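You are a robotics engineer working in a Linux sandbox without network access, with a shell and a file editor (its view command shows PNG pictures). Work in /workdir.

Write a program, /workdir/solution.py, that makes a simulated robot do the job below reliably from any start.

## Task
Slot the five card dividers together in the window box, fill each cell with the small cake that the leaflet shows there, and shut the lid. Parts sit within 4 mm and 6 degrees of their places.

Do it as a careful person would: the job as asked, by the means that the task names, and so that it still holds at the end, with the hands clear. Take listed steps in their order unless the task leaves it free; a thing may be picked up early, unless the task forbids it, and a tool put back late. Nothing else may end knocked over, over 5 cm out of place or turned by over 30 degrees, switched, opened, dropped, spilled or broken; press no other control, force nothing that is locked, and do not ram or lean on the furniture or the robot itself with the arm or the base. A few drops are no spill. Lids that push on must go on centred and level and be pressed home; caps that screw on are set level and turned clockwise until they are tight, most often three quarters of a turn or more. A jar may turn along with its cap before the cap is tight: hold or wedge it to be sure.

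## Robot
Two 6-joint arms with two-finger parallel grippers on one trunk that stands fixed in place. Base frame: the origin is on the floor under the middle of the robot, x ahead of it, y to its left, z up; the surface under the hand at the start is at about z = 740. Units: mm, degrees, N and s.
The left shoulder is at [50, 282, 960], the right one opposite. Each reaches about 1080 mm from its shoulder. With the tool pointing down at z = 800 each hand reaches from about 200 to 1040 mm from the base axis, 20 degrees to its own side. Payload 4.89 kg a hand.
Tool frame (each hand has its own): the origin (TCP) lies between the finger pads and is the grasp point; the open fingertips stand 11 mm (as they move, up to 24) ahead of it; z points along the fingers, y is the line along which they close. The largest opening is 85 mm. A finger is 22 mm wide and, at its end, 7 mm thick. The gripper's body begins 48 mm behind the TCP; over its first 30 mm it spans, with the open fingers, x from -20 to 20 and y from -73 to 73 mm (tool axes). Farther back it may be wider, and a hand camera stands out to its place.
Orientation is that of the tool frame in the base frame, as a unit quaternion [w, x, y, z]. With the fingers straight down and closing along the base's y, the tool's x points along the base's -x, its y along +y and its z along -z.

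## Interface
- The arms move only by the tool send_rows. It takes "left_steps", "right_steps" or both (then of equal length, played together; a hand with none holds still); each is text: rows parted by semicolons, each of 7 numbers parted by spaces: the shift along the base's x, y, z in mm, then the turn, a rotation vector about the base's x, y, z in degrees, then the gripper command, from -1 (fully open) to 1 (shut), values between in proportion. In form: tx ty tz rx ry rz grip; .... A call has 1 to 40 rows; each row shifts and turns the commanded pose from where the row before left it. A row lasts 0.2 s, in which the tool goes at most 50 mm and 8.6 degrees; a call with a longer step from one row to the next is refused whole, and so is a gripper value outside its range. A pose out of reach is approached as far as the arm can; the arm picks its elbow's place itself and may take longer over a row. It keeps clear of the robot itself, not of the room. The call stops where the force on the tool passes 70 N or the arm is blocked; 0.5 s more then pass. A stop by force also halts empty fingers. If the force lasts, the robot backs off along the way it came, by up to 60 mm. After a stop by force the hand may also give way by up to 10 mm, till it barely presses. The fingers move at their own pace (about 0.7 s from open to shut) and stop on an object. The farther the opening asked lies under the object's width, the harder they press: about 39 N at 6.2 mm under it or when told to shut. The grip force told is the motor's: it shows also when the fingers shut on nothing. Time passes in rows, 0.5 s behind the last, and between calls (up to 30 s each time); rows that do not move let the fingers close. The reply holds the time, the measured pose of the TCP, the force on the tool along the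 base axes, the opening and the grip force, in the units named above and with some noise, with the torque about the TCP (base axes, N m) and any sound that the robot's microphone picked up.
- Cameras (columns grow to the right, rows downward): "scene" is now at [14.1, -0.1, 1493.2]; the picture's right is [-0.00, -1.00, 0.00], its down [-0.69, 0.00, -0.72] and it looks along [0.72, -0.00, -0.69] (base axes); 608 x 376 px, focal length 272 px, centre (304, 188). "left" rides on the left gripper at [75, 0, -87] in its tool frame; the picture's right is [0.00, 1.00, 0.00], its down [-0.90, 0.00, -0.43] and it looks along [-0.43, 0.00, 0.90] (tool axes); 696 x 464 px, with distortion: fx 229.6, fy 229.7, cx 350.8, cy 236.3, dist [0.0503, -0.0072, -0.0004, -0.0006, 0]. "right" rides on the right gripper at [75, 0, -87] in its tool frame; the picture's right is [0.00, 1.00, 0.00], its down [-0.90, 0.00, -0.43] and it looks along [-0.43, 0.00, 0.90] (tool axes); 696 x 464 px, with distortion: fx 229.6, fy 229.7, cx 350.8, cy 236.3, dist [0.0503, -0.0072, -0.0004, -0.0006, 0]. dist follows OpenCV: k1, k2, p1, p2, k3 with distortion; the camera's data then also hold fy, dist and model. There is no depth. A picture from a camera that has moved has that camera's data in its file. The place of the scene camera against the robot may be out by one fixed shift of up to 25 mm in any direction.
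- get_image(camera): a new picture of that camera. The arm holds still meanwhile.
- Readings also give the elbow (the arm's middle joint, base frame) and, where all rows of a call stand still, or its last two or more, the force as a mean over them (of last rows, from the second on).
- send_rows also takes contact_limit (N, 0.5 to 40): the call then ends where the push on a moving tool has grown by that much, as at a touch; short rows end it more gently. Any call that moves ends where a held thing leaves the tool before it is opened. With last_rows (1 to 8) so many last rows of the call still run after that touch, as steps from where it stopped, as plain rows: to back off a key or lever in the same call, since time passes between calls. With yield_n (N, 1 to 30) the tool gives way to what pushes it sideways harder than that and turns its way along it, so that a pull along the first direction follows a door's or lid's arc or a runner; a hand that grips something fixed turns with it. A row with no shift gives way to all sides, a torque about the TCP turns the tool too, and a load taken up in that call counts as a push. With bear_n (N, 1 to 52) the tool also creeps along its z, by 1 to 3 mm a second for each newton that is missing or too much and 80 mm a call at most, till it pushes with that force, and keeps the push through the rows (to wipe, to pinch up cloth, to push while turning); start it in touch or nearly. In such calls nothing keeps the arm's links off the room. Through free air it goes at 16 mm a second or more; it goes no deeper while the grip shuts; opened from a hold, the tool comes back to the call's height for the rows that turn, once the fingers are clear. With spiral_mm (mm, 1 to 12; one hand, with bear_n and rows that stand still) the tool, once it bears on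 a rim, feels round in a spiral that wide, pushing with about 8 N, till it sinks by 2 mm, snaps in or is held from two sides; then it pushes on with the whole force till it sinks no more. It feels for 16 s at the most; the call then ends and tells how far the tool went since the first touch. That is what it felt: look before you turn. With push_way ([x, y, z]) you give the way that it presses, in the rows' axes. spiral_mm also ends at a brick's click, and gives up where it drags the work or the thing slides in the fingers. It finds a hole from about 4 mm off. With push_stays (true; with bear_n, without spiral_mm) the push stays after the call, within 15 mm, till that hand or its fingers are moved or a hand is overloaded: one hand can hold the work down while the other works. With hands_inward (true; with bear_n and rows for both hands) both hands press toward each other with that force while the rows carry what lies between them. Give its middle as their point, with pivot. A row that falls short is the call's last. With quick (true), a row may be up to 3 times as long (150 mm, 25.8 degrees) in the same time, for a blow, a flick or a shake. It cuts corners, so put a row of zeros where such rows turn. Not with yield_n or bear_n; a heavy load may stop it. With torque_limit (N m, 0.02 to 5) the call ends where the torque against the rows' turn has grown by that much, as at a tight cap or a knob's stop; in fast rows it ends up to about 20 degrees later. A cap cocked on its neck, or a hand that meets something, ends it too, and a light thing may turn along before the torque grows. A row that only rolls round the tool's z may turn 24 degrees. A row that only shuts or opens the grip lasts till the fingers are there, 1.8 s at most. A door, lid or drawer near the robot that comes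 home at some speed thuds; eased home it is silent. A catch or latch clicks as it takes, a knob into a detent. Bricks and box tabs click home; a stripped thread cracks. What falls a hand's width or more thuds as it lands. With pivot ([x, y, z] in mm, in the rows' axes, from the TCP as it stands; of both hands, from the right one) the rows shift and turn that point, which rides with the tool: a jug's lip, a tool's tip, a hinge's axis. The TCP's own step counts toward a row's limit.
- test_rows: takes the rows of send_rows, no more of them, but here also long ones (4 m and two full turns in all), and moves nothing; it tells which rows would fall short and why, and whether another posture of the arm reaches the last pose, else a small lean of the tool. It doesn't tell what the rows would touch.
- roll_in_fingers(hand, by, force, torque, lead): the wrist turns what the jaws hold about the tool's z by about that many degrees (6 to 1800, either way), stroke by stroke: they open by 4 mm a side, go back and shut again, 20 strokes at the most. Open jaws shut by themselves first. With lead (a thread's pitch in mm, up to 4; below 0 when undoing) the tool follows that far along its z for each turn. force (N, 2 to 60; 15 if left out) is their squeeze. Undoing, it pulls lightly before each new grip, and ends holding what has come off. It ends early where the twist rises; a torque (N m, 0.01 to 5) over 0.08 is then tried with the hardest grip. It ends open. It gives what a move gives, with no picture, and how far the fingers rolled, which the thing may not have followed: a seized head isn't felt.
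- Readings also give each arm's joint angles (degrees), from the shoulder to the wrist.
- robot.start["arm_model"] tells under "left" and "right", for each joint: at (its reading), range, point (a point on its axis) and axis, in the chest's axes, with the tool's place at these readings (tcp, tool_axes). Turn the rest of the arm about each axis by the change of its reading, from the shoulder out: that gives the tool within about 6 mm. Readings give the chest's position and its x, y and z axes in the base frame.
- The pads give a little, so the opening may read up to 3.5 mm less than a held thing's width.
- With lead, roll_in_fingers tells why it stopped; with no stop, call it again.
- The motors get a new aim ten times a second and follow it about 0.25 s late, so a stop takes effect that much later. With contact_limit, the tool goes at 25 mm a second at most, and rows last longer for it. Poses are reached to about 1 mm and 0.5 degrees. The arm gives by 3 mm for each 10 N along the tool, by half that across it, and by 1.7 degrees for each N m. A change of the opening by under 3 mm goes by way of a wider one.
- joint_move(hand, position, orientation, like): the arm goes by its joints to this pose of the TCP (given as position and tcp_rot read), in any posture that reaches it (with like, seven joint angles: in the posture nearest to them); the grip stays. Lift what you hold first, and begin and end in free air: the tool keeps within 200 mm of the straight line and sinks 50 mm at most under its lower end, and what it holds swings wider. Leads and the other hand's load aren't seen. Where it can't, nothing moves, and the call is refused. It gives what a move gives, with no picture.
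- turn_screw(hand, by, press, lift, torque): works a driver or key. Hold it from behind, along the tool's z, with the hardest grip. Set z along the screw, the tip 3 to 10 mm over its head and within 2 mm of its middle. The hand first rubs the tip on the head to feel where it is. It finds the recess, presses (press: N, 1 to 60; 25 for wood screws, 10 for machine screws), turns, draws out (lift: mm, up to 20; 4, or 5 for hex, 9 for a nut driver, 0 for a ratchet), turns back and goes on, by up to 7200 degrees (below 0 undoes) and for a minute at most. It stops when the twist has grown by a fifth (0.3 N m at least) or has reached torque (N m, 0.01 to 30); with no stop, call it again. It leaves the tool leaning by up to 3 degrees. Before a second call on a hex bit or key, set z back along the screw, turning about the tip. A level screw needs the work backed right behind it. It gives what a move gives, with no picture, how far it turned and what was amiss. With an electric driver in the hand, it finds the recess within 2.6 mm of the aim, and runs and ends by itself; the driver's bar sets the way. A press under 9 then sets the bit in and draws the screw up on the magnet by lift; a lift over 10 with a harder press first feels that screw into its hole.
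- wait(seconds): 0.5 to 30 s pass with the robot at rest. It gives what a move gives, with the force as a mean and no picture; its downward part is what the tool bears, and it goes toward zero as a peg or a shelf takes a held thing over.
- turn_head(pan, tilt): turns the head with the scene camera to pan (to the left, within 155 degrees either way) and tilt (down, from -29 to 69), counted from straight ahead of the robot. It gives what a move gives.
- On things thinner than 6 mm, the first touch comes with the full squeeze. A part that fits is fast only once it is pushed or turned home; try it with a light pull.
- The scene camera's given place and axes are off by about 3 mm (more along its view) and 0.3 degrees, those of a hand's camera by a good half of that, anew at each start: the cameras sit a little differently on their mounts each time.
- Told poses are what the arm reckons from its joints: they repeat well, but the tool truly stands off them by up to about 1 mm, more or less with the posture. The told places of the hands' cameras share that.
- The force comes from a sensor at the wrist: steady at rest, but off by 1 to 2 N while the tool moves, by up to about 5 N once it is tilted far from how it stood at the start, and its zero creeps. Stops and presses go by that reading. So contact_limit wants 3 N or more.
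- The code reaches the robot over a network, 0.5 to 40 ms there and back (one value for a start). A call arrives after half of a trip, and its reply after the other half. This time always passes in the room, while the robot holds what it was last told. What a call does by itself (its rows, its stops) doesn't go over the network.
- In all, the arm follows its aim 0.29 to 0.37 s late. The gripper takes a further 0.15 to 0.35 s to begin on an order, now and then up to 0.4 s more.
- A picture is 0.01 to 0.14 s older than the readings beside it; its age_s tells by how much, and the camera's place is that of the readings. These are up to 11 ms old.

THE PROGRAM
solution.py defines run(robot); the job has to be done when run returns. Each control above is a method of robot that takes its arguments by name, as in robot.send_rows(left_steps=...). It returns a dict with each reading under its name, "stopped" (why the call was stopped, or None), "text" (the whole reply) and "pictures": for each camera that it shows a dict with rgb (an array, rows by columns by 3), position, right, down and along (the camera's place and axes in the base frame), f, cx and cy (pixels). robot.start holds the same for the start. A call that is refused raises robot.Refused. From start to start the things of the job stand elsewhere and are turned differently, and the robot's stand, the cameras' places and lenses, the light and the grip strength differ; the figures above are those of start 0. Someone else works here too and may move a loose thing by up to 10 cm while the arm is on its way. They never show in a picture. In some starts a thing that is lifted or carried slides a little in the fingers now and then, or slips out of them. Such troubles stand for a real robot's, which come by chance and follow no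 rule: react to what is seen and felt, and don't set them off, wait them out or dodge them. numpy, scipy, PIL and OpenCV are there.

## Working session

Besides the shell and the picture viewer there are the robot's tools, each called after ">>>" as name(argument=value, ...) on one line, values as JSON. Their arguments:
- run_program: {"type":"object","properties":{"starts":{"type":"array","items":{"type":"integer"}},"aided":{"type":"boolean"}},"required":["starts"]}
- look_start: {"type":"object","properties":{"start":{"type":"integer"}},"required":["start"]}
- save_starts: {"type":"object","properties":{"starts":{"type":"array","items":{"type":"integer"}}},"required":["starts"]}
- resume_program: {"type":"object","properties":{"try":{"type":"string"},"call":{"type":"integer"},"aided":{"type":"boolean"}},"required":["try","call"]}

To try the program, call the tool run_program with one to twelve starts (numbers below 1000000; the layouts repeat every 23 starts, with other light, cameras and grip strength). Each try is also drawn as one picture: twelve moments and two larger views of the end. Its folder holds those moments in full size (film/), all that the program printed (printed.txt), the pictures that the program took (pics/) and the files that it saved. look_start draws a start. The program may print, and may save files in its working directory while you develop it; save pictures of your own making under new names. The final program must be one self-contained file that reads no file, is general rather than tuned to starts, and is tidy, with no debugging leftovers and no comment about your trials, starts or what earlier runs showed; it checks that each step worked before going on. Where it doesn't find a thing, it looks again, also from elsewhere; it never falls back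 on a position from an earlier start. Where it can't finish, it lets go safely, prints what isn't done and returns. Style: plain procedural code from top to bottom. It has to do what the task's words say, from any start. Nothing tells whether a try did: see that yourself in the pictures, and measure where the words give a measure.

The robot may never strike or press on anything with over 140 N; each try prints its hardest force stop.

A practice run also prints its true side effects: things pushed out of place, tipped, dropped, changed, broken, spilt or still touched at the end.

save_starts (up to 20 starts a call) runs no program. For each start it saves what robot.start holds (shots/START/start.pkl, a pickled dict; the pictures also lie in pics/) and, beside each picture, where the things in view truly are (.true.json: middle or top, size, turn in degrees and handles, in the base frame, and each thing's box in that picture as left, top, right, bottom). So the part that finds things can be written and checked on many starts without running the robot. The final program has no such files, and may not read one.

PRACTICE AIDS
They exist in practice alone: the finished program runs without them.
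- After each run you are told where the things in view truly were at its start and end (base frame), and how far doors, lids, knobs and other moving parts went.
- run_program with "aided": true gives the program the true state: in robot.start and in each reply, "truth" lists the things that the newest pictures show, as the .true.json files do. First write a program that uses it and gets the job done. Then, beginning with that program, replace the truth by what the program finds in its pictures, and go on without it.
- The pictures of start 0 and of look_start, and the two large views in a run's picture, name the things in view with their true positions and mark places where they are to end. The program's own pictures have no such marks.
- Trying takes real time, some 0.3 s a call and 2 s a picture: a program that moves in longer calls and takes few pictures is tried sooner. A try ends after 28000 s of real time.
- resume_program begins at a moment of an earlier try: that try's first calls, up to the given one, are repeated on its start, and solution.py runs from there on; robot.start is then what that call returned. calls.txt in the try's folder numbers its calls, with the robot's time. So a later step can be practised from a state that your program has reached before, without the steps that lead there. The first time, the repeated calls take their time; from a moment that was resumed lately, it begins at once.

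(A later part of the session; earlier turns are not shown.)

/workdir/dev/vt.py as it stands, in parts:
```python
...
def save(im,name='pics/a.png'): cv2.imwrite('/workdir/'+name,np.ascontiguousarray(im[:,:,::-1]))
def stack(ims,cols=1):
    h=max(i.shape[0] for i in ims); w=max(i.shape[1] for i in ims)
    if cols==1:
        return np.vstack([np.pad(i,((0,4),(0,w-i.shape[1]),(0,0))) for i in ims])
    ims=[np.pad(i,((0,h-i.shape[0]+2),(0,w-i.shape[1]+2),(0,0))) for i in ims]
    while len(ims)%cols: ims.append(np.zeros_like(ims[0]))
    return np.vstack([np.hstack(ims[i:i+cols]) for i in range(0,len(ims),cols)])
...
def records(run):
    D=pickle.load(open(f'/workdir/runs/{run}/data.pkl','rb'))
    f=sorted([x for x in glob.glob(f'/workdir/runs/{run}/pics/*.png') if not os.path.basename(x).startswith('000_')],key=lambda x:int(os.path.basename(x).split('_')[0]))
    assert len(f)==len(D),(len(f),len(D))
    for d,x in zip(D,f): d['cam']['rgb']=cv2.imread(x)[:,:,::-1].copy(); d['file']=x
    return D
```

View /workdir/pics/a.png

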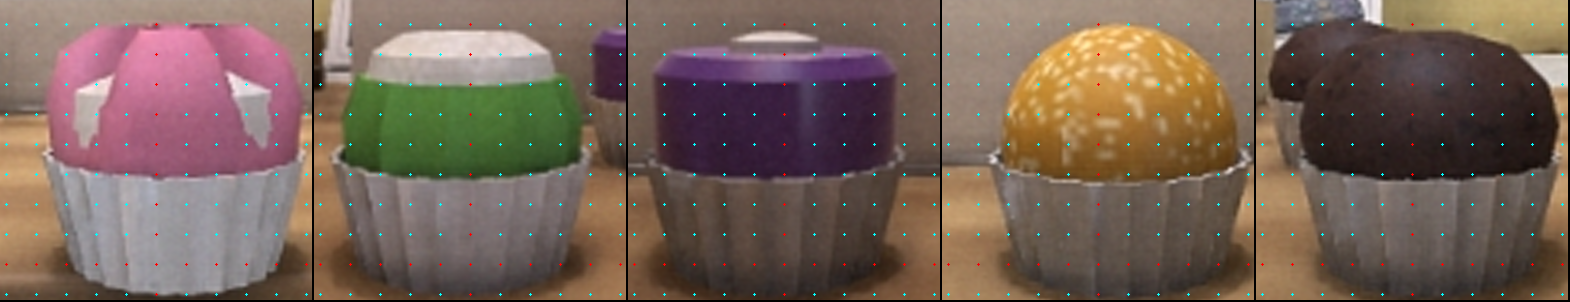

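View /workdir/pics/b.png

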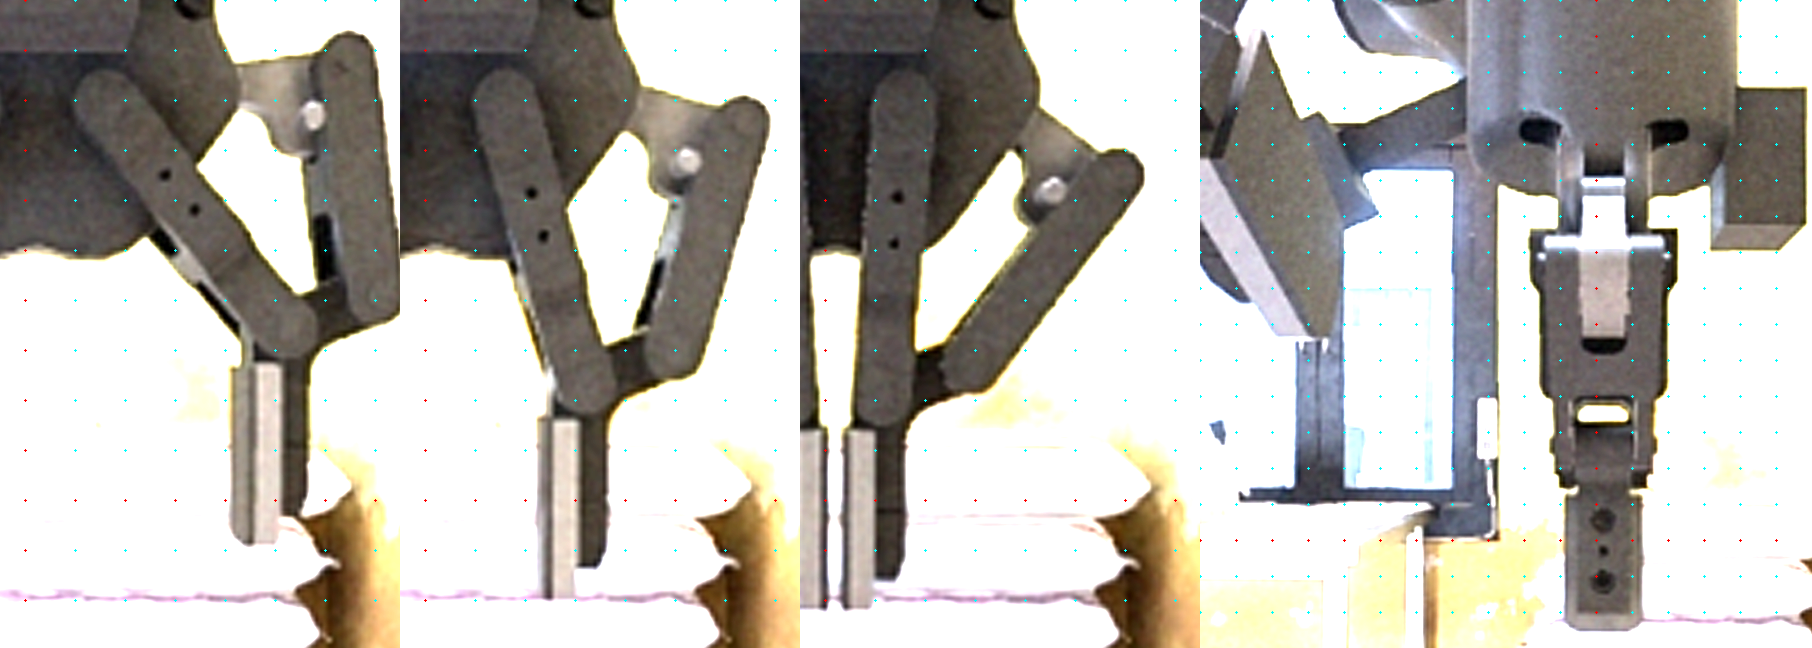

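```bash
cd /workdir && ls dev runs && cat dev/p0_head.py dev/p1_geom.py
```

```text
dev:
__pycache__
base0.py
base1.py
build.py
devtools.py
p0_head.py
p1_geom.py
p2_clear.py
p3_move.py
vt.py
x_collect.py
x_geom.py

runs:
003_start1
004_start9
005_start9
006_start9
007_start9
008_start19
009_start19
010_start15
010_start17
010_start5
011_start9
"""Packs a window box: slots in five card dividers, sets ten small cakes as the leaflet shows, shuts the lid.

Lengths are in mm, angles in degrees, all in the robot's base frame unless said otherwise.
A tool pose is (x, y, z, yaw, pitch): the fingers always close along a level line, yaw turns the tool about the
vertical, and pitch leans it about the closing line (0 is straight down, positive points it away from its camera).
The box frame has x along the box, y toward the hinge and z up from the table's base frame zero.
"""
import cv2
import numpy as np
from scipy import ndimage, optimize
from scipy.spatial.transform import Rotation

TABLE_Z = 740.0
BOARD_Z = TABLE_Z + 12.0
FLOOR_Z = BOARD_Z + 2.5
RIM_Z = BOARD_Z + 46.0
BOX_X, BOX_Y, WALL = 152.5, 63.5, 2.5
LID_LENGTH, LID_SKIRT, LID_OPEN = 131.0, 19.0, 127.0
LONG_CARD, SHORT_CARD, CARD_HEIGHT, CARD_THICK = 298.0, 120.0, 28.0, 3.0
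SLOTS = (-90.0, -30.0, 30.0, 90.0)
CAKE_HEIGHT, CAKE_RADIUS = 38.0, 21.5
KINDS = ("steamed", "sesame", "coconut", "chocolate", "yam")
SIDE = {"left": 1.0, "right": -1.0}
OTHER = {"left": "right", "right": "left"}

state = {}


class Trouble(Exception):
    """A step did not work."""


# ---------------------------------------------------------------- geometry

def turn_z(angle):
    c, s = np.cos(np.radians(angle)), np.sin(np.radians(angle))
    return np.array([[c, -s, 0.0], [s, c, 0.0], [0.0, 0.0, 1.0]])


def heading(angle):
    return turn_z(angle)[:, 0]


def wrap(angle):
    return (angle + 180.0) % 360.0 - 180.0


def to_world(frame, points):
    """Points of a level frame (x, y, yaw) in the base frame."""
    return np.asarray(points, float) @ turn_z(frame[2]).T + [frame[0], frame[1], 0.0]


def to_frame(frame, points):
    return (np.asarray(points, float) - [frame[0], frame[1], 0.0]) @ turn_z(frame[2])


def tool_axes(poses):
    """Rotation matrices, whose columns are the tool's axes, of one tool pose or of many."""
    yaw, pitch = np.radians(np.asarray(poses)[..., 3]), np.radians(np.asarray(poses)[..., 4])
    cy, sy, cp, sp = np.cos(yaw), np.sin(yaw), np.cos(pitch), np.sin(pitch)
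    x = np.stack([-cy * cp, -sy * cp, -sp], -1)
    y = np.stack([-sy, cy, 0.0 * cy], -1)
    z = np.stack([cy * sp, sy * sp, -cp], -1)
    return np.stack([x, y, z], -1)


def raised(pose, height):
    return np.asarray(pose, float) + [0.0, 0.0, height, 0.0, 0.0]


def backed(pose, distance):
    """The pose drawn back along the fingers."""
    return np.asarray(pose, float) - np.append(tool_axes(pose)[:, 2] * distance, [0.0, 0.0])


def between(waypoints, step=12.0, turn=5.0):
    """Poses along straight lines through the waypoints, the first one included."""
    poses = [np.array(waypoints[:1], float)]
    for a, b in zip(waypoints[:-1], waypoints[1:]):
        change = np.asarray(b, float) - a
        count = int(max(1, np.ceil(np.linalg.norm(change[:3]) / step), np.ceil(np.linalg.norm(change[3:]) / turn)))
        poses.append(a + change * np.linspace(0, 1, count + 1)[1:, None])
    return np.vstack(poses)


# ---------------------------------------------------------------- the arms' reach

SHOULDER_X, SHOULDER_Y, SHOULDER_Z = 60.0, 420.0, 960.0
UPPER_ARM, FOREARM, WRIST_ASIDE, WRIST_LINK, WRIST_TO_TCP = 425.0, 392.0, 134.0, 100.0, 242.0


def arm_shape(hand, poses):
    """How the arm stands at tool poses: spare reach, wrist roll, nearness to a straight wrist, joint places."""
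    poses = np.atleast_2d(poses)
    axes = tool_axes(poses)
    shoulder = np.array([SHOULDER_X, SIDE[hand] * SHOULDER_Y, SHOULDER_Z])
    wrist = poses[:, :3] - WRIST_TO_TCP * axes[:, :, 2]
    away = wrist - shoulder
    radius = np.maximum(np.hypot(away[:, 0], away[:, 1]), WRIST_ASIDE + 1.0)
    swing = np.arctan2(away[:, 1], away[:, 0]) + SIDE[hand] * np.arcsin(WRIST_ASIDE / radius)
    outward = np.stack([np.cos(swing), np.sin(swing), 0.0 * swing], -1)
    across = np.stack([-np.sin(swing), np.cos(swing), 0.0 * swing], -1)
    link = np.cross(axes[:, :, 2], across)
    bend = np.linalg.norm(link, axis=1)
    link /= np.maximum(bend, 1e-6)[:, None]
    inner = wrist - WRIST_LINK * link
    forearm_end = inner + SIDE[hand] * (WRIST_ASIDE - 7.0) * across
    out, up = ((inner - shoulder) * outward).sum(1), inner[:, 2] - SHOULDER_Z
    span = np.hypot(out, up)
    cosine = np.clip((UPPER_ARM ** 2 + span ** 2 - FOREARM ** 2) / (2 * UPPER_ARM * span), -1, 1)
    rise = np.arctan2(up, out) + np.arccos(cosine)
    elbow = shoulder + UPPER_ARM * (np.cos(rise)[:, None] * outward + np.sin(rise)[:, None] * [0, 0, 1.0])
    roll = np.degrees(np.arctan2((axes[:, :, 1] * -link).sum(1), -(axes[:, :, 0] * link).sum(1)))
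    roll += 360.0 * np.round((poses[:, 3] - np.degrees(swing) - roll) / 360.0)
    return {"spare": UPPER_ARM + FOREARM - span, "span": span, "roll": roll, "bend": bend, "link_up": link[:, 2],
            "link_out": (link * outward).sum(1), "wrist": wrist, "inner": inner, "forearm_end": forearm_end,
            "elbow": elbow}


def reachable(hand, poses, spare=6.0):
    shape = arm_shape(hand, poses)
    return ((shape["spare"] > spare) & (shape["span"] > 260.0) & (abs(shape["roll"]) < 166.0)
            & (shape["bend"] > 0.45) & (shape["link_out"] > -0.2))
```

```bash
cd /workdir && cat dev/p2_clear.py dev/p3_move.py dev/devtools.py dev/build.py dev/vt.py dev/x_collect.py
```

```text
# ---------------------------------------------------------------- clearance

def tip_lead(width):
    """How far the fingertips stand ahead of the TCP at this opening."""
    return np.sqrt(57.0 ** 2 - (width / 2 - 6.0) ** 2) - 33.0


def hand_balls(width):
    """The hand as balls (x, y, z, radius) in the tool frame."""
    tip, balls = tip_lead(width), []
    for side in (-1, 1):
        for x in (-7.5, 0.0, 7.5):
            balls += [(x, side * (width / 2 + 3.5), tip - back, 3.6) for back in (3.5, 10, 18, 26, 34)]
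        balls += [(0, side * (width / 2 + 5), tip - 18, 8), (0, side * (width / 2 + 7), tip - 32, 10)]
        for x in (-8.0, 8.0):
            balls += [(x, side * (width / 2 + 14), tip - 48, 12), (x, side * (width * 0.3 + 34), tip - 66, 13)]
        balls += [(0, side * 50, -72, 21), (0, side * 22, -68, 22)]
    balls += [(0, 0, z, 44) for z in (-110, -145, -180)] + [(-48, 0, -110, 24), (48, 0, -115, 22)]
    balls += [(80, y, -97, 24) for y in (-12, 12)]
    return np.array(balls, float)


def block(frame, middle, half, lean=0.0):
    """An obstacle: a cuboid given in a level frame and leaned about that frame's x."""
    axes = turn_z(frame[2]) @ Rotation.from_euler("x", -lean, degrees=True).as_matrix()
    return to_world(frame, middle), axes, np.array(half, float)


def lid_point(x, along, above, angle):
    """A point of the lid in the box frame: so far from the hinge along the lid and so far outside its top."""
    c, s = np.cos(np.radians(angle)), np.sin(np.radians(angle))
    x, along, above = np.broadcast_arrays(x, along, above)
    return np.stack([x, BOX_Y - along * c + above * s, RIM_Z + 1.0 + along * s + above * c], -1)


def lid_blocks(box, angle):
    middle, side = LID_LENGTH / 2, LID_SKIRT / 2
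    return [block(box, lid_point(0, middle, 0, angle), (BOX_X + 4, middle, 2), angle),
            block(box, lid_point(0, LID_LENGTH - 1, 1 - side, angle), (BOX_X + 4, 2, side + 1), angle),
            block(box, lid_point(BOX_X + 2, middle, 1 - side, angle), (2, middle, side + 1), angle),
            block(box, lid_point(-BOX_X - 2, middle, 1 - side, angle), (2, middle, side + 1), angle)]


def obstacles(skip=(), box=None):
    """All that is known to stand on the table, but for the things in skip ("box", "lid", "table" or records)."""
    def kept(thing):
        return not any(thing is other or (isinstance(thing, str) and thing == other) for other in skip)

    level = (0.0, 0.0, 0.0)
    blocks = [block(level, (1450, 0, 900), (300, 900, 400)), block(level, (800, 760, 1000), (600, 130, 600))]
    box = state.get("box") if box is None else box
    if kept("table"):
        blocks.append(block(level, (1100, 0, TABLE_Z - 50), (560, 900, 50)))
        if "board" in state:
            blocks.append(block(state["board"], (0, 0, TABLE_Z), (*state["board_half"], BOARD_Z - TABLE_Z)))
    if box is not None and kept("box"):
        blocks.append(block(box, (0, 0, RIM_Z - 23), (BOX_X, BOX_Y, 23)))
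    if box is not None and kept("lid"):
        blocks += lid_blocks(box, state["lid"])
    for card in state.get("cards", ()):
        if kept(card) and card["where"] == "rack":
            blocks.append(block(card["frame"], (0, 0, BOARD_Z + 14), (card["length"] / 2, 3, 14)))
    for cake in state.get("cakes", ()):
        if kept(cake) and cake["where"] == "table":
            for yaw in (0.0, 45.0):
                blocks.append(block((*cake["middle"][:2], yaw), (0, 0, cake["middle"][2]), (19, 19, 21)))
    return blocks


def gaps(points, radii, blocks):
    """Least distance from balls (rows: poses, columns: balls) to the obstacles, for each row."""
    least = np.full(points.shape[0], 1e3)
    low, high = points.min((0, 1)) - 110.0, points.max((0, 1)) + 110.0
    for middle, axes, half in blocks:
        extent = abs(axes) @ half
        if np.any(middle + extent < low) or np.any(middle - extent > high):
            continue
        beyond = abs((points - middle) @ axes) - half
        distance = np.linalg.norm(np.maximum(beyond, 0), axis=-1) + np.minimum(beyond.max(-1), 0)
        least = np.minimum(least, (distance - radii).min(1))
    return least


def clearance(hand, poses, width, blocks, load=None):
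    """Room between the obstacles and the hand, its load (balls in the tool frame) and the wrist, at each pose."""
    poses = np.atleast_2d(poses)
    balls = hand_balls(width) if load is None else np.vstack([hand_balls(width), load])
    points = poses[:, None, :3] + balls[:, :3] @ tool_axes(poses).transpose(0, 2, 1)
    shape = arm_shape(hand, poses)
    wrist, inner, end, elbow = (shape[name] for name in ("wrist", "inner", "forearm_end", "elbow"))
    arm = np.stack([wrist, 1.25 * wrist - 0.25 * inner, inner, (inner + end) / 2, end, 0.7 * end + 0.3 * elbow], 1)
    return gaps(np.concatenate([points, arm], 1), np.append(balls[:, 3], [62, 50, 66, 50, 62, 50]), blocks)


# ---------------------------------------------------------------- moving

def measured(hand):
    """The TCP's place and axes as last read."""
    reading = state["reading"]
    w, x, y, z = reading[hand + "_tcp_rot"]
    return np.array(reading[hand + "_position"], float), Rotation.from_quat([x, y, z, w]).as_matrix()


def take_measured_pose(hand):
    """After a stop the robot's commanded pose is where the tool stands."""
    place, axes = measured(hand)
    old_yaw = state["pose"][hand][3]
    yaw = old_yaw + wrap(np.degrees(np.arctan2(-axes[0, 1], axes[1, 1])) - old_yaw)
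    pitch = np.degrees(np.arctan2(axes[:, 2] @ heading(yaw), -axes[2, 2]))
    state["aim"][hand] = (place, axes)
    state["pose"][hand] = np.array([*place, yaw, pitch])


def begin(robot):
    state.clear()
    state.update(robot=robot, reading=robot.start, aim={}, pose={}, width={}, load={}, mount={}, lid=LID_OPEN)
    for hand in SIDE:
        state["pose"][hand] = np.zeros(5)
        state["width"][hand] = 85.0
        state["load"][hand] = None
        state["mount"][hand] = np.zeros(3)
        take_measured_pose(hand)


def play(hand, poses, **options):
    """One row for each pose. Returns why the robot stopped short, or None."""
    command = float(np.clip(1.0 - state["width"][hand] / 42.5, -1.0, 1.0))
    for first in range(0, len(poses), 40):
        rows = []
        place, axes = state["aim"][hand]
        for pose in poses[first:first + 40]:
            turn = Rotation.from_matrix(tool_axes(pose) @ axes.T).as_rotvec(degrees=True)
            rows.append(" ".join("%.4f" % value for value in (*(pose[:3] - place), *turn, command)))
            place, axes = np.array(pose[:3]), tool_axes(pose)
        state["reading"] = state["robot"].send_rows(**{hand + "_steps": "; ".join(rows)}, **options)
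        state["aim"][hand], state["pose"][hand] = (place, axes), np.array(pose, float)
        if state["reading"]["stopped"]:
            take_measured_pose(hand)
            return state["reading"]["stopped"]
    return None


def grip_force(hand):
    return state["reading"][hand + "_grip_force"]


def opening(hand):
    return state["reading"][hand + "_gripper_width"]


def push_on(hand):
    return np.array(state["reading"][hand + "_contact_force"], float)


def glide(hand, waypoints, step=40.0, turn=7.5):
    """Goes through the waypoints on straight lines; a stop on the way is trouble."""
    poses = between([state["pose"][hand], *waypoints], step, turn)[1:]
    stop = play(hand, poses)
    if stop:
        raise Trouble("the %s hand was stopped: %s" % (hand, stop))


def feel(hand, goal, limit, step=2.0):
    """Creeps to the goal or to a touch. Tells whether it touched."""
    return play(hand, between([state["pose"][hand], goal], step, 1.0)[1:], contact_limit=limit) is not None


def set_opening(hand, width):
    """Moves the fingers and waits till they rest."""
    state["width"][hand] = width
    for _ in range(4):
        stop = play(hand, [state["pose"][hand]])
        if not stop and (abs(opening(hand) - width) < 1.6 or grip_force(hand) > 1.0):
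            break


def within_reach(hand, pose, spare=15.0):
    """The pose, drawn toward the shoulder as far as the arm needs."""
    pose = np.array(pose, float)
    inward = np.array([SHOULDER_X, SIDE[hand] * SHOULDER_Y]) - pose[:2]
    for _ in range(4):
        pose[:2] += inward / np.linalg.norm(inward) * max(0.0, spare - arm_shape(hand, pose)["spare"][0]) * 1.15
    return pose


def plan_route(hand, start, goal, width, blocks, load=None):
    """Waypoints from start to goal through free air, as low as is safe; None if there are none."""
    ends = clearance(hand, [start, goal], width, blocks, load)
    routes = [[goal]]
    for height in (830, 860, 890, 930, 970, 1010, 1060, 1120):
        for draw_back in (False, True):
            vias = []
            for pose in (start, goal):
                rise = max(0.0, height - pose[2])
                slant = max(0.5, np.cos(np.radians(pose[4])))
                vias.append(within_reach(hand, backed(pose, rise / slant) if draw_back else raised(pose, rise)))
            routes.append([*vias, goal])
            level = [within_reach(hand, [*via[:4], 0.0], 40.0) for via in vias]
            routes.append([vias[0], *level, vias[1], goal])
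    for route in routes:
        poses = between([start, *route], 15.0, 6.0)
        if not reachable(hand, poses[1:], 3.0).all():
            continue
        way = np.append(0.0, np.cumsum(np.linalg.norm(np.diff(poses * [1, 1, 1, 2, 2], axis=0), axis=1)))
        needed = np.minimum(22.0, np.minimum(ends[0] + 0.15 * way, ends[1] + 0.15 * (way[-1] - way)) - 2.5)
        if np.all(clearance(hand, poses, width, blocks, load) >= needed):
            return route
    return None


def rest_pose(hand):
    return np.array([450.0, SIDE[hand] * 320.0, 1060.0, 0.0, 0.0])


def travel(hand, goal, width=None, skip=(), alone=True):
    """Goes to the goal round all known things, with the other hand out of the way."""
    other = OTHER[hand]
    if alone and np.linalg.norm(state["pose"][other] - rest_pose(other)) > 20.0:
        travel(other, rest_pose(other), alone=False)
    start, goal = state["pose"][hand], np.asarray(goal, float)
    widest = state["width"][hand] if width is None else max(width, state["width"][hand])
    route = plan_route(hand, start, goal, widest, obstacles(skip), state["load"][hand])
    if route is None:
        raise Trouble("the %s hand finds no way to %s" % (hand, np.round(goal)))
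    if width is not None:
        state["width"][hand] = width
    poses, corner = [], start
    for via in route:
        if np.linalg.norm(via - corner) > 0.01:
            poses += [*between([corner, via], 40.0, 7.5)[1:], via]
        corner = via
    stop = play(hand, poses or [goal])
    if stop:
        raise Trouble("the %s hand was stopped: %s" % (hand, stop))
    if np.linalg.norm(measured(hand)[0] - goal[:3]) > 1.8:
        play(hand, [goal] * 3)
    if np.linalg.norm(measured(hand)[0] - goal[:3]) > 4.0:
        take_measured_pose(hand)
        raise Trouble("the %s hand fell short of %s" % (hand, np.round(goal)))
# development-only helpers (appended after the parts by build.py)
import sys, json, pickle, time, traceback
np.set_printoptions(suppress=True, precision=1, linewidth=200)
def truth_world(T):
    b=[t for t in T if t['name']=='window box'][0]
    state['box']=np.array([*b['centre'][:2],b['yaw']])
    state['cards']=[{'frame':np.array([*t['centre'][:2],t['yaw']]),'length':t['size'][0],'where':'rack'} for t in T if 'divider' in t['name']]
    state['cakes']=[{'kind':t['name'].split()[0],'middle':np.array(t['centre']),'where':'table','tilt':t['tilt'],'yaw':t['yaw']} for t in T if t['name'].split()[0] in KINDS]
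DATA=[]
def snap(hand,tag,cam=None):
    r=state['robot'].get_image(camera=cam or hand); p=dict(r['pictures'][cam or hand]); p.pop('rgb')
    DATA.append(dict(tag=tag,hand=hand,pose=state['pose'][hand].copy(),meas=measured(hand),width=opening(hand),cam=p,truth=r.get('truth')))
    pickle.dump(DATA,open('data.pkl','wb'))
import sys,glob
parts=sorted(glob.glob('/workdir/dev/p[0-9]*.py'))
args=sys.argv[1:]
s=''.join(open(p).read() for p in parts)
for a in args: s+='\n\n'+open('/workdir/dev/'+a).read()
open('/workdir/solution.py','w').write(s)
compile(s,'solution.py','exec')
import numpy as np, cv2, json
np.set_printoptions(suppress=True, precision=2, linewidth=160)
def load(path):
    path=path.replace('.png','')
    d=json.load(open(path+'.json'))
    for k in ('position','right','down','along','dist'):
        if k in d: d[k]=np.array(d[k],float)
    d['rgb']=cv2.imread(path+'.png')[:,:,::-1].copy()
    return d
def proj(c,P):
    P=np.asarray(P,float)-c['position']
    z=P@c['along']; x=P@c['right']/z; y=P@c['down']/z
    if 'dist' in c:
        k1,k2,p1,p2,k3=c['dist']; r2=x*x+y*y; s=1+r2*(k1+r2*(k2+r2*k3))
        x,y=x*s+2*p1*x*y+p2*(r2+2*x*x),y*s+p1*(r2+2*y*y)+2*p2*x*y
    return np.stack([c['f']*x+c['cx'],c.get('fy',c['f'])*y+c['cy']],-1)
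def rect(c,o,u,v,ur,vr,s=4,grid=10,gain=1):
    a=np.arange(ur[0],ur[1],1/s); b=np.arange(vr[0],vr[1],1/s)
    P=np.array(o,float)+a[None,:,None]*np.array(u,float)+b[:,None,None]*np.array(v,float)
    m=proj(c,P).astype(np.float32)
    im=cv2.remap(c['rgb'],m[...,0],m[...,1],cv2.INTER_CUBIC)
    im=np.clip(im*float(gain),0,255).astype(np.uint8)
    if grid:
        for x in np.arange(np.ceil(ur[0]/grid)*grid,ur[1],grid):
            for y in np.arange(np.ceil(vr[0]/grid)*grid,vr[1],grid):
                cv2.circle(im,(int(round((x-ur[0])*s)),int(round((y-vr[0])*s))),1,(255,0,0) if x==0 or y==0 else (0,255,255),-1)
    return im
def save(im,name='pics/a.png'): cv2.imwrite('/workdir/'+name,np.ascontiguousarray(im[:,:,::-1]))
def stack(ims,cols=1):
    h=max(i.shape[0] for i in ims); w=max(i.shape[1] for i in ims)
    if cols==1:
        return np.vstack([np.pad(i,((0,4),(0,w-i.shape[1]),(0,0))) for i in ims])
    ims=[np.pad(i,((0,h-i.shape[0]+2),(0,w-i.shape[1]+2),(0,0))) for i in ims]
    while len(ims)%cols: ims.append(np.zeros_like(ims[0]))
    return np.vstack([np.hstack(ims[i:i+cols]) for i in range(0,len(ims),cols)])
import pickle,glob,os
def records(run):
    D=pickle.load(open(f'/workdir/runs/{run}/data.pkl','rb'))
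    f=sorted([x for x in glob.glob(f'/workdir/runs/{run}/pics/*.png') if not os.path.basename(x).startswith('000_')],key=lambda x:int(os.path.basename(x).split('_')[0]))
    assert len(f)==len(D),(len(f),len(D))
    for d,x in zip(D,f): d['cam']['rgb']=cv2.imread(x)[:,:,::-1].copy(); d['file']=x
    return D
def look_pose(hand, target, yaw, pitch, dist):
    pose=np.array([0,0,0,yaw,pitch],float); A=tool_axes(pose)
    pose[:3]=np.array(target)-A@(np.array([75,0,-87.])+dist*np.array([-0.43,0,0.903]))
    return pose
def run(robot):
    sys.stdout=open('log.txt','w',buffering=1)
    begin(robot); truth_world(robot.start['truth'])
    for hand in ('left','right'):
        s=SIDE[hand]
        for x,y in ((740,350),(880,350),(880,110),(740,110)):
            travel(hand,[x,s*y,1010,0,10]); snap(hand,'survey')
        travel(hand,[930,s*70,1060,0,40]); snap(hand,'leaflet')
    rng=np.random.default_rng(int(abs(state['box'].sum())))
    cakes=[c for c in state['cakes'] if c['tilt']>5]
    up=[c for c in state['cakes'] if c['tilt']<=5]
    cakes+=[up[i] for i in rng.permutation(len(up))[:3]]
    cakes.sort(key=lambda c:c['middle'][1])
    for c in cakes:
        hand='left' if c['middle'][1]>0 else 'right'
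        n=0
        for yaw in (-55,55,0):
            for pitch in ((15,25,35,45) if yaw else (0,15,25,35)):
                p=look_pose(hand,c['middle'],yaw,pitch,175)
                if reachable(hand,p)[0] and clearance(hand,p,85,obstacles())[0]>10:
                    try: travel(hand,p); snap(hand,'cake %s %s %s'%(c['kind'],c['middle'],c['tilt']))
                    except Trouble as e: print(e)
                    break
    b=state['box']; hand='right' if b[1]<50 else 'left'
    for yaw in (-60,0,60):
        for pitch in (0,15,30):
            p=look_pose(hand,[b[0],b[1],790],yaw,pitch,290)
            if reachable(hand,p)[0] and clearance(hand,p,85,obstacles())[0]>10:
                try: travel(hand,p); snap(hand,'box')
                except Trouble as e: print(e)
                break
    for i in (0,2):
        f=state['cards'][i]['frame']
        for p in ([f[0],f[1],870,0,0],[f[0],f[1]-20,880,90,0]):
            p=np.array(p,float)
            if reachable('right',p)[0] and clearance('right',p,85,obstacles())[0]>10:
                try: travel('right',p); snap('right','rack')
                except Trouble as e: print(e)
```

View /workdir/start0/pics/000_scene.png

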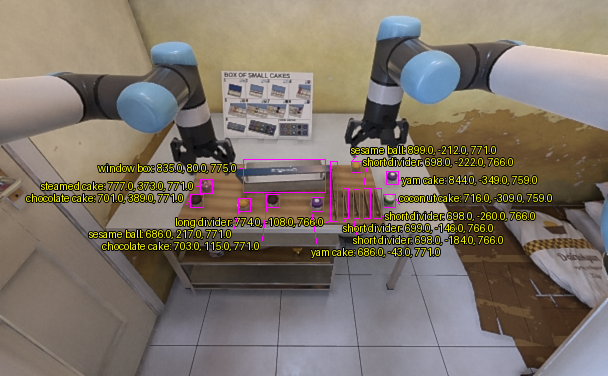

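```bash
cd /workdir && python3 -c "
import sys; sys.path.insert(0,'dev')
from vt import *
D=records('010_start5')
print([(i,d['tag'][:30]) for i,d in enumerate(D)])
save(stack([D[i]['cam']['rgb'] for i in (0,1,2,3,5,6,7,8)],2))
for t in D[0]['truth']: print(t)
"
```

```text
[(0, 'survey'), (1, 'survey'), (2, 'survey'), (3, 'survey'), (4, 'leaflet'), (5, 'survey'), (6, 'survey'), (7, 'survey'), (8, 'survey'), (9, 'leaflet'), (10, 'cake yam [ 912. -297.  771.] 0'), (11, 'cake yam [ 912. -297.  771.] 0'), (12, 'cake yam [ 912. -297.  771.] 0'), (13, 'cake steamed [754. 331. 771.] '), (14, 'cake steamed [754. 331. 771.] '), (15, 'cake steamed [754. 331. 771.] '), (16, 'cake coconut [734. 410. 764.] '), (17, 'cake coconut [734. 410. 764.] '), (18, 'cake steamed [928. 423. 759.] '), (19, 'cake steamed [928. 423. 759.] '), (20, 'cake sesame [1014.  470.  761.'), (21, 'box'), (22, 'box'), (23, 'box'), (24, 'rack'), (25, 'rack'), (26, 'rack'), (27, 'rack')]
{'name': 'window box', 'centre': [893.0, 76.0, 775.0], 'size': [305.0, 127.0, 46.0], 'yaw': 1.0, 'tilt': 0, 'foot_top_z': [752.0, 798.0]}
{'name': 'long divider', 'centre': [888.0, -160.0, 766.0], 'size': [298.0, 3.0, 28.0], 'yaw': 0.0, 'tilt': 0, 'foot_top_z': [752.0, 780.0]}
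{'name': 'short divider', 'centre': [813.0, -198.0, 766.0], 'size': [120.0, 3.0, 28.0], 'yaw': 0.0, 'tilt': 0, 'foot_top_z': [752.0, 780.0]}
{'name': 'short divider', 'centre': [813.0, -236.0, 766.0], 'size': [120.0, 3.0, 28.0], 'yaw': 0.0, 'tilt': 0, 'foot_top_z': [752.0, 780.0]}
{'name': 'short divider', 'centre': [813.0, -274.0, 766.0], 'size': [120.0, 3.0, 28.0], 'yaw': 0.0, 'tilt': 0, 'foot_top_z': [752.0, 780.0]}
{'name': 'short divider', 'centre': [813.0, -312.0, 766.0], 'size': [120.0, 3.0, 28.0], 'yaw': 0.0, 'tilt': 0, 'foot_top_z': [752.0, 780.0]}
{'name': 'steamed cake', 'centre': [754.0, 331.0, 771.0], 'size': [43.0, 43.0, 38.0], 'yaw': -13.0, 'tilt': 0, 'foot_top_z': [752.0, 790.0]}
{'name': 'steamed cake', 'centre': [928.0, 423.0, 759.0], 'size': [43.0, 43.0, 38.0], 'yaw': -84.0, 'tilt': 0, 'foot_top_z': [740.0, 778.0]}
{'name': 'sesame ball', 'centre': [923.0, -402.0, 759.0], 'size': [43.0, 43.0, 38.0], 'yaw': 110.0, 'tilt': 0, 'foot_top_z': [740.0, 778.0]}
{'name': 'sesame ball', 'centre': [1014.0, 470.0, 761.0], 'size': [43.0, 43.0, 38.0], 'yaw': 63.0, 'tilt': 137, 'foot_top_z': [730.0, 793.0]}
{'name': 'coconut cake', 'centre': [734.0, 410.0, 764.0], 'size': [43.0, 43.0, 38.0], 'yaw': -108.0, 'tilt': 23, 'foot_top_z': [736.0, 792.0]}
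{'name': 'coconut cake', 'centre': [806.0, -361.0, 759.0], 'size': [43.0, 43.0, 38.0], 'yaw': -118.0, 'tilt': 0, 'foot_top_z': [740.0, 778.0]}
{'name': 'chocolate cake', 'centre': [808.0, 210.0, 771.0], 'size': [43.0, 43.0, 38.0], 'yaw': 67.0, 'tilt': 0, 'foot_top_z': [752.0, 790.0]}
{'name': 'chocolate cake', 'centre': [961.0, 316.0, 771.0], 'size': [43.0, 43.0, 38.0], 'yaw': 24.0, 'tilt': 0, 'foot_top_z': [752.0, 790.0]}
{'name': 'yam cake', 'centre': [912.0, -297.0, 771.0], 'size': [43.0, 43.0, 38.0], 'yaw': -178.0, 'tilt': 0, 'foot_top_z': [752.0, 790.0]}
{'name': 'yam cake', 'centre': [862.0, -35.0, 771.0], 'size': [43.0, 43.0, 38.0], 'yaw': 109.0, 'tilt': 0, 'foot_top_z': [752.0, 790.0]}
```

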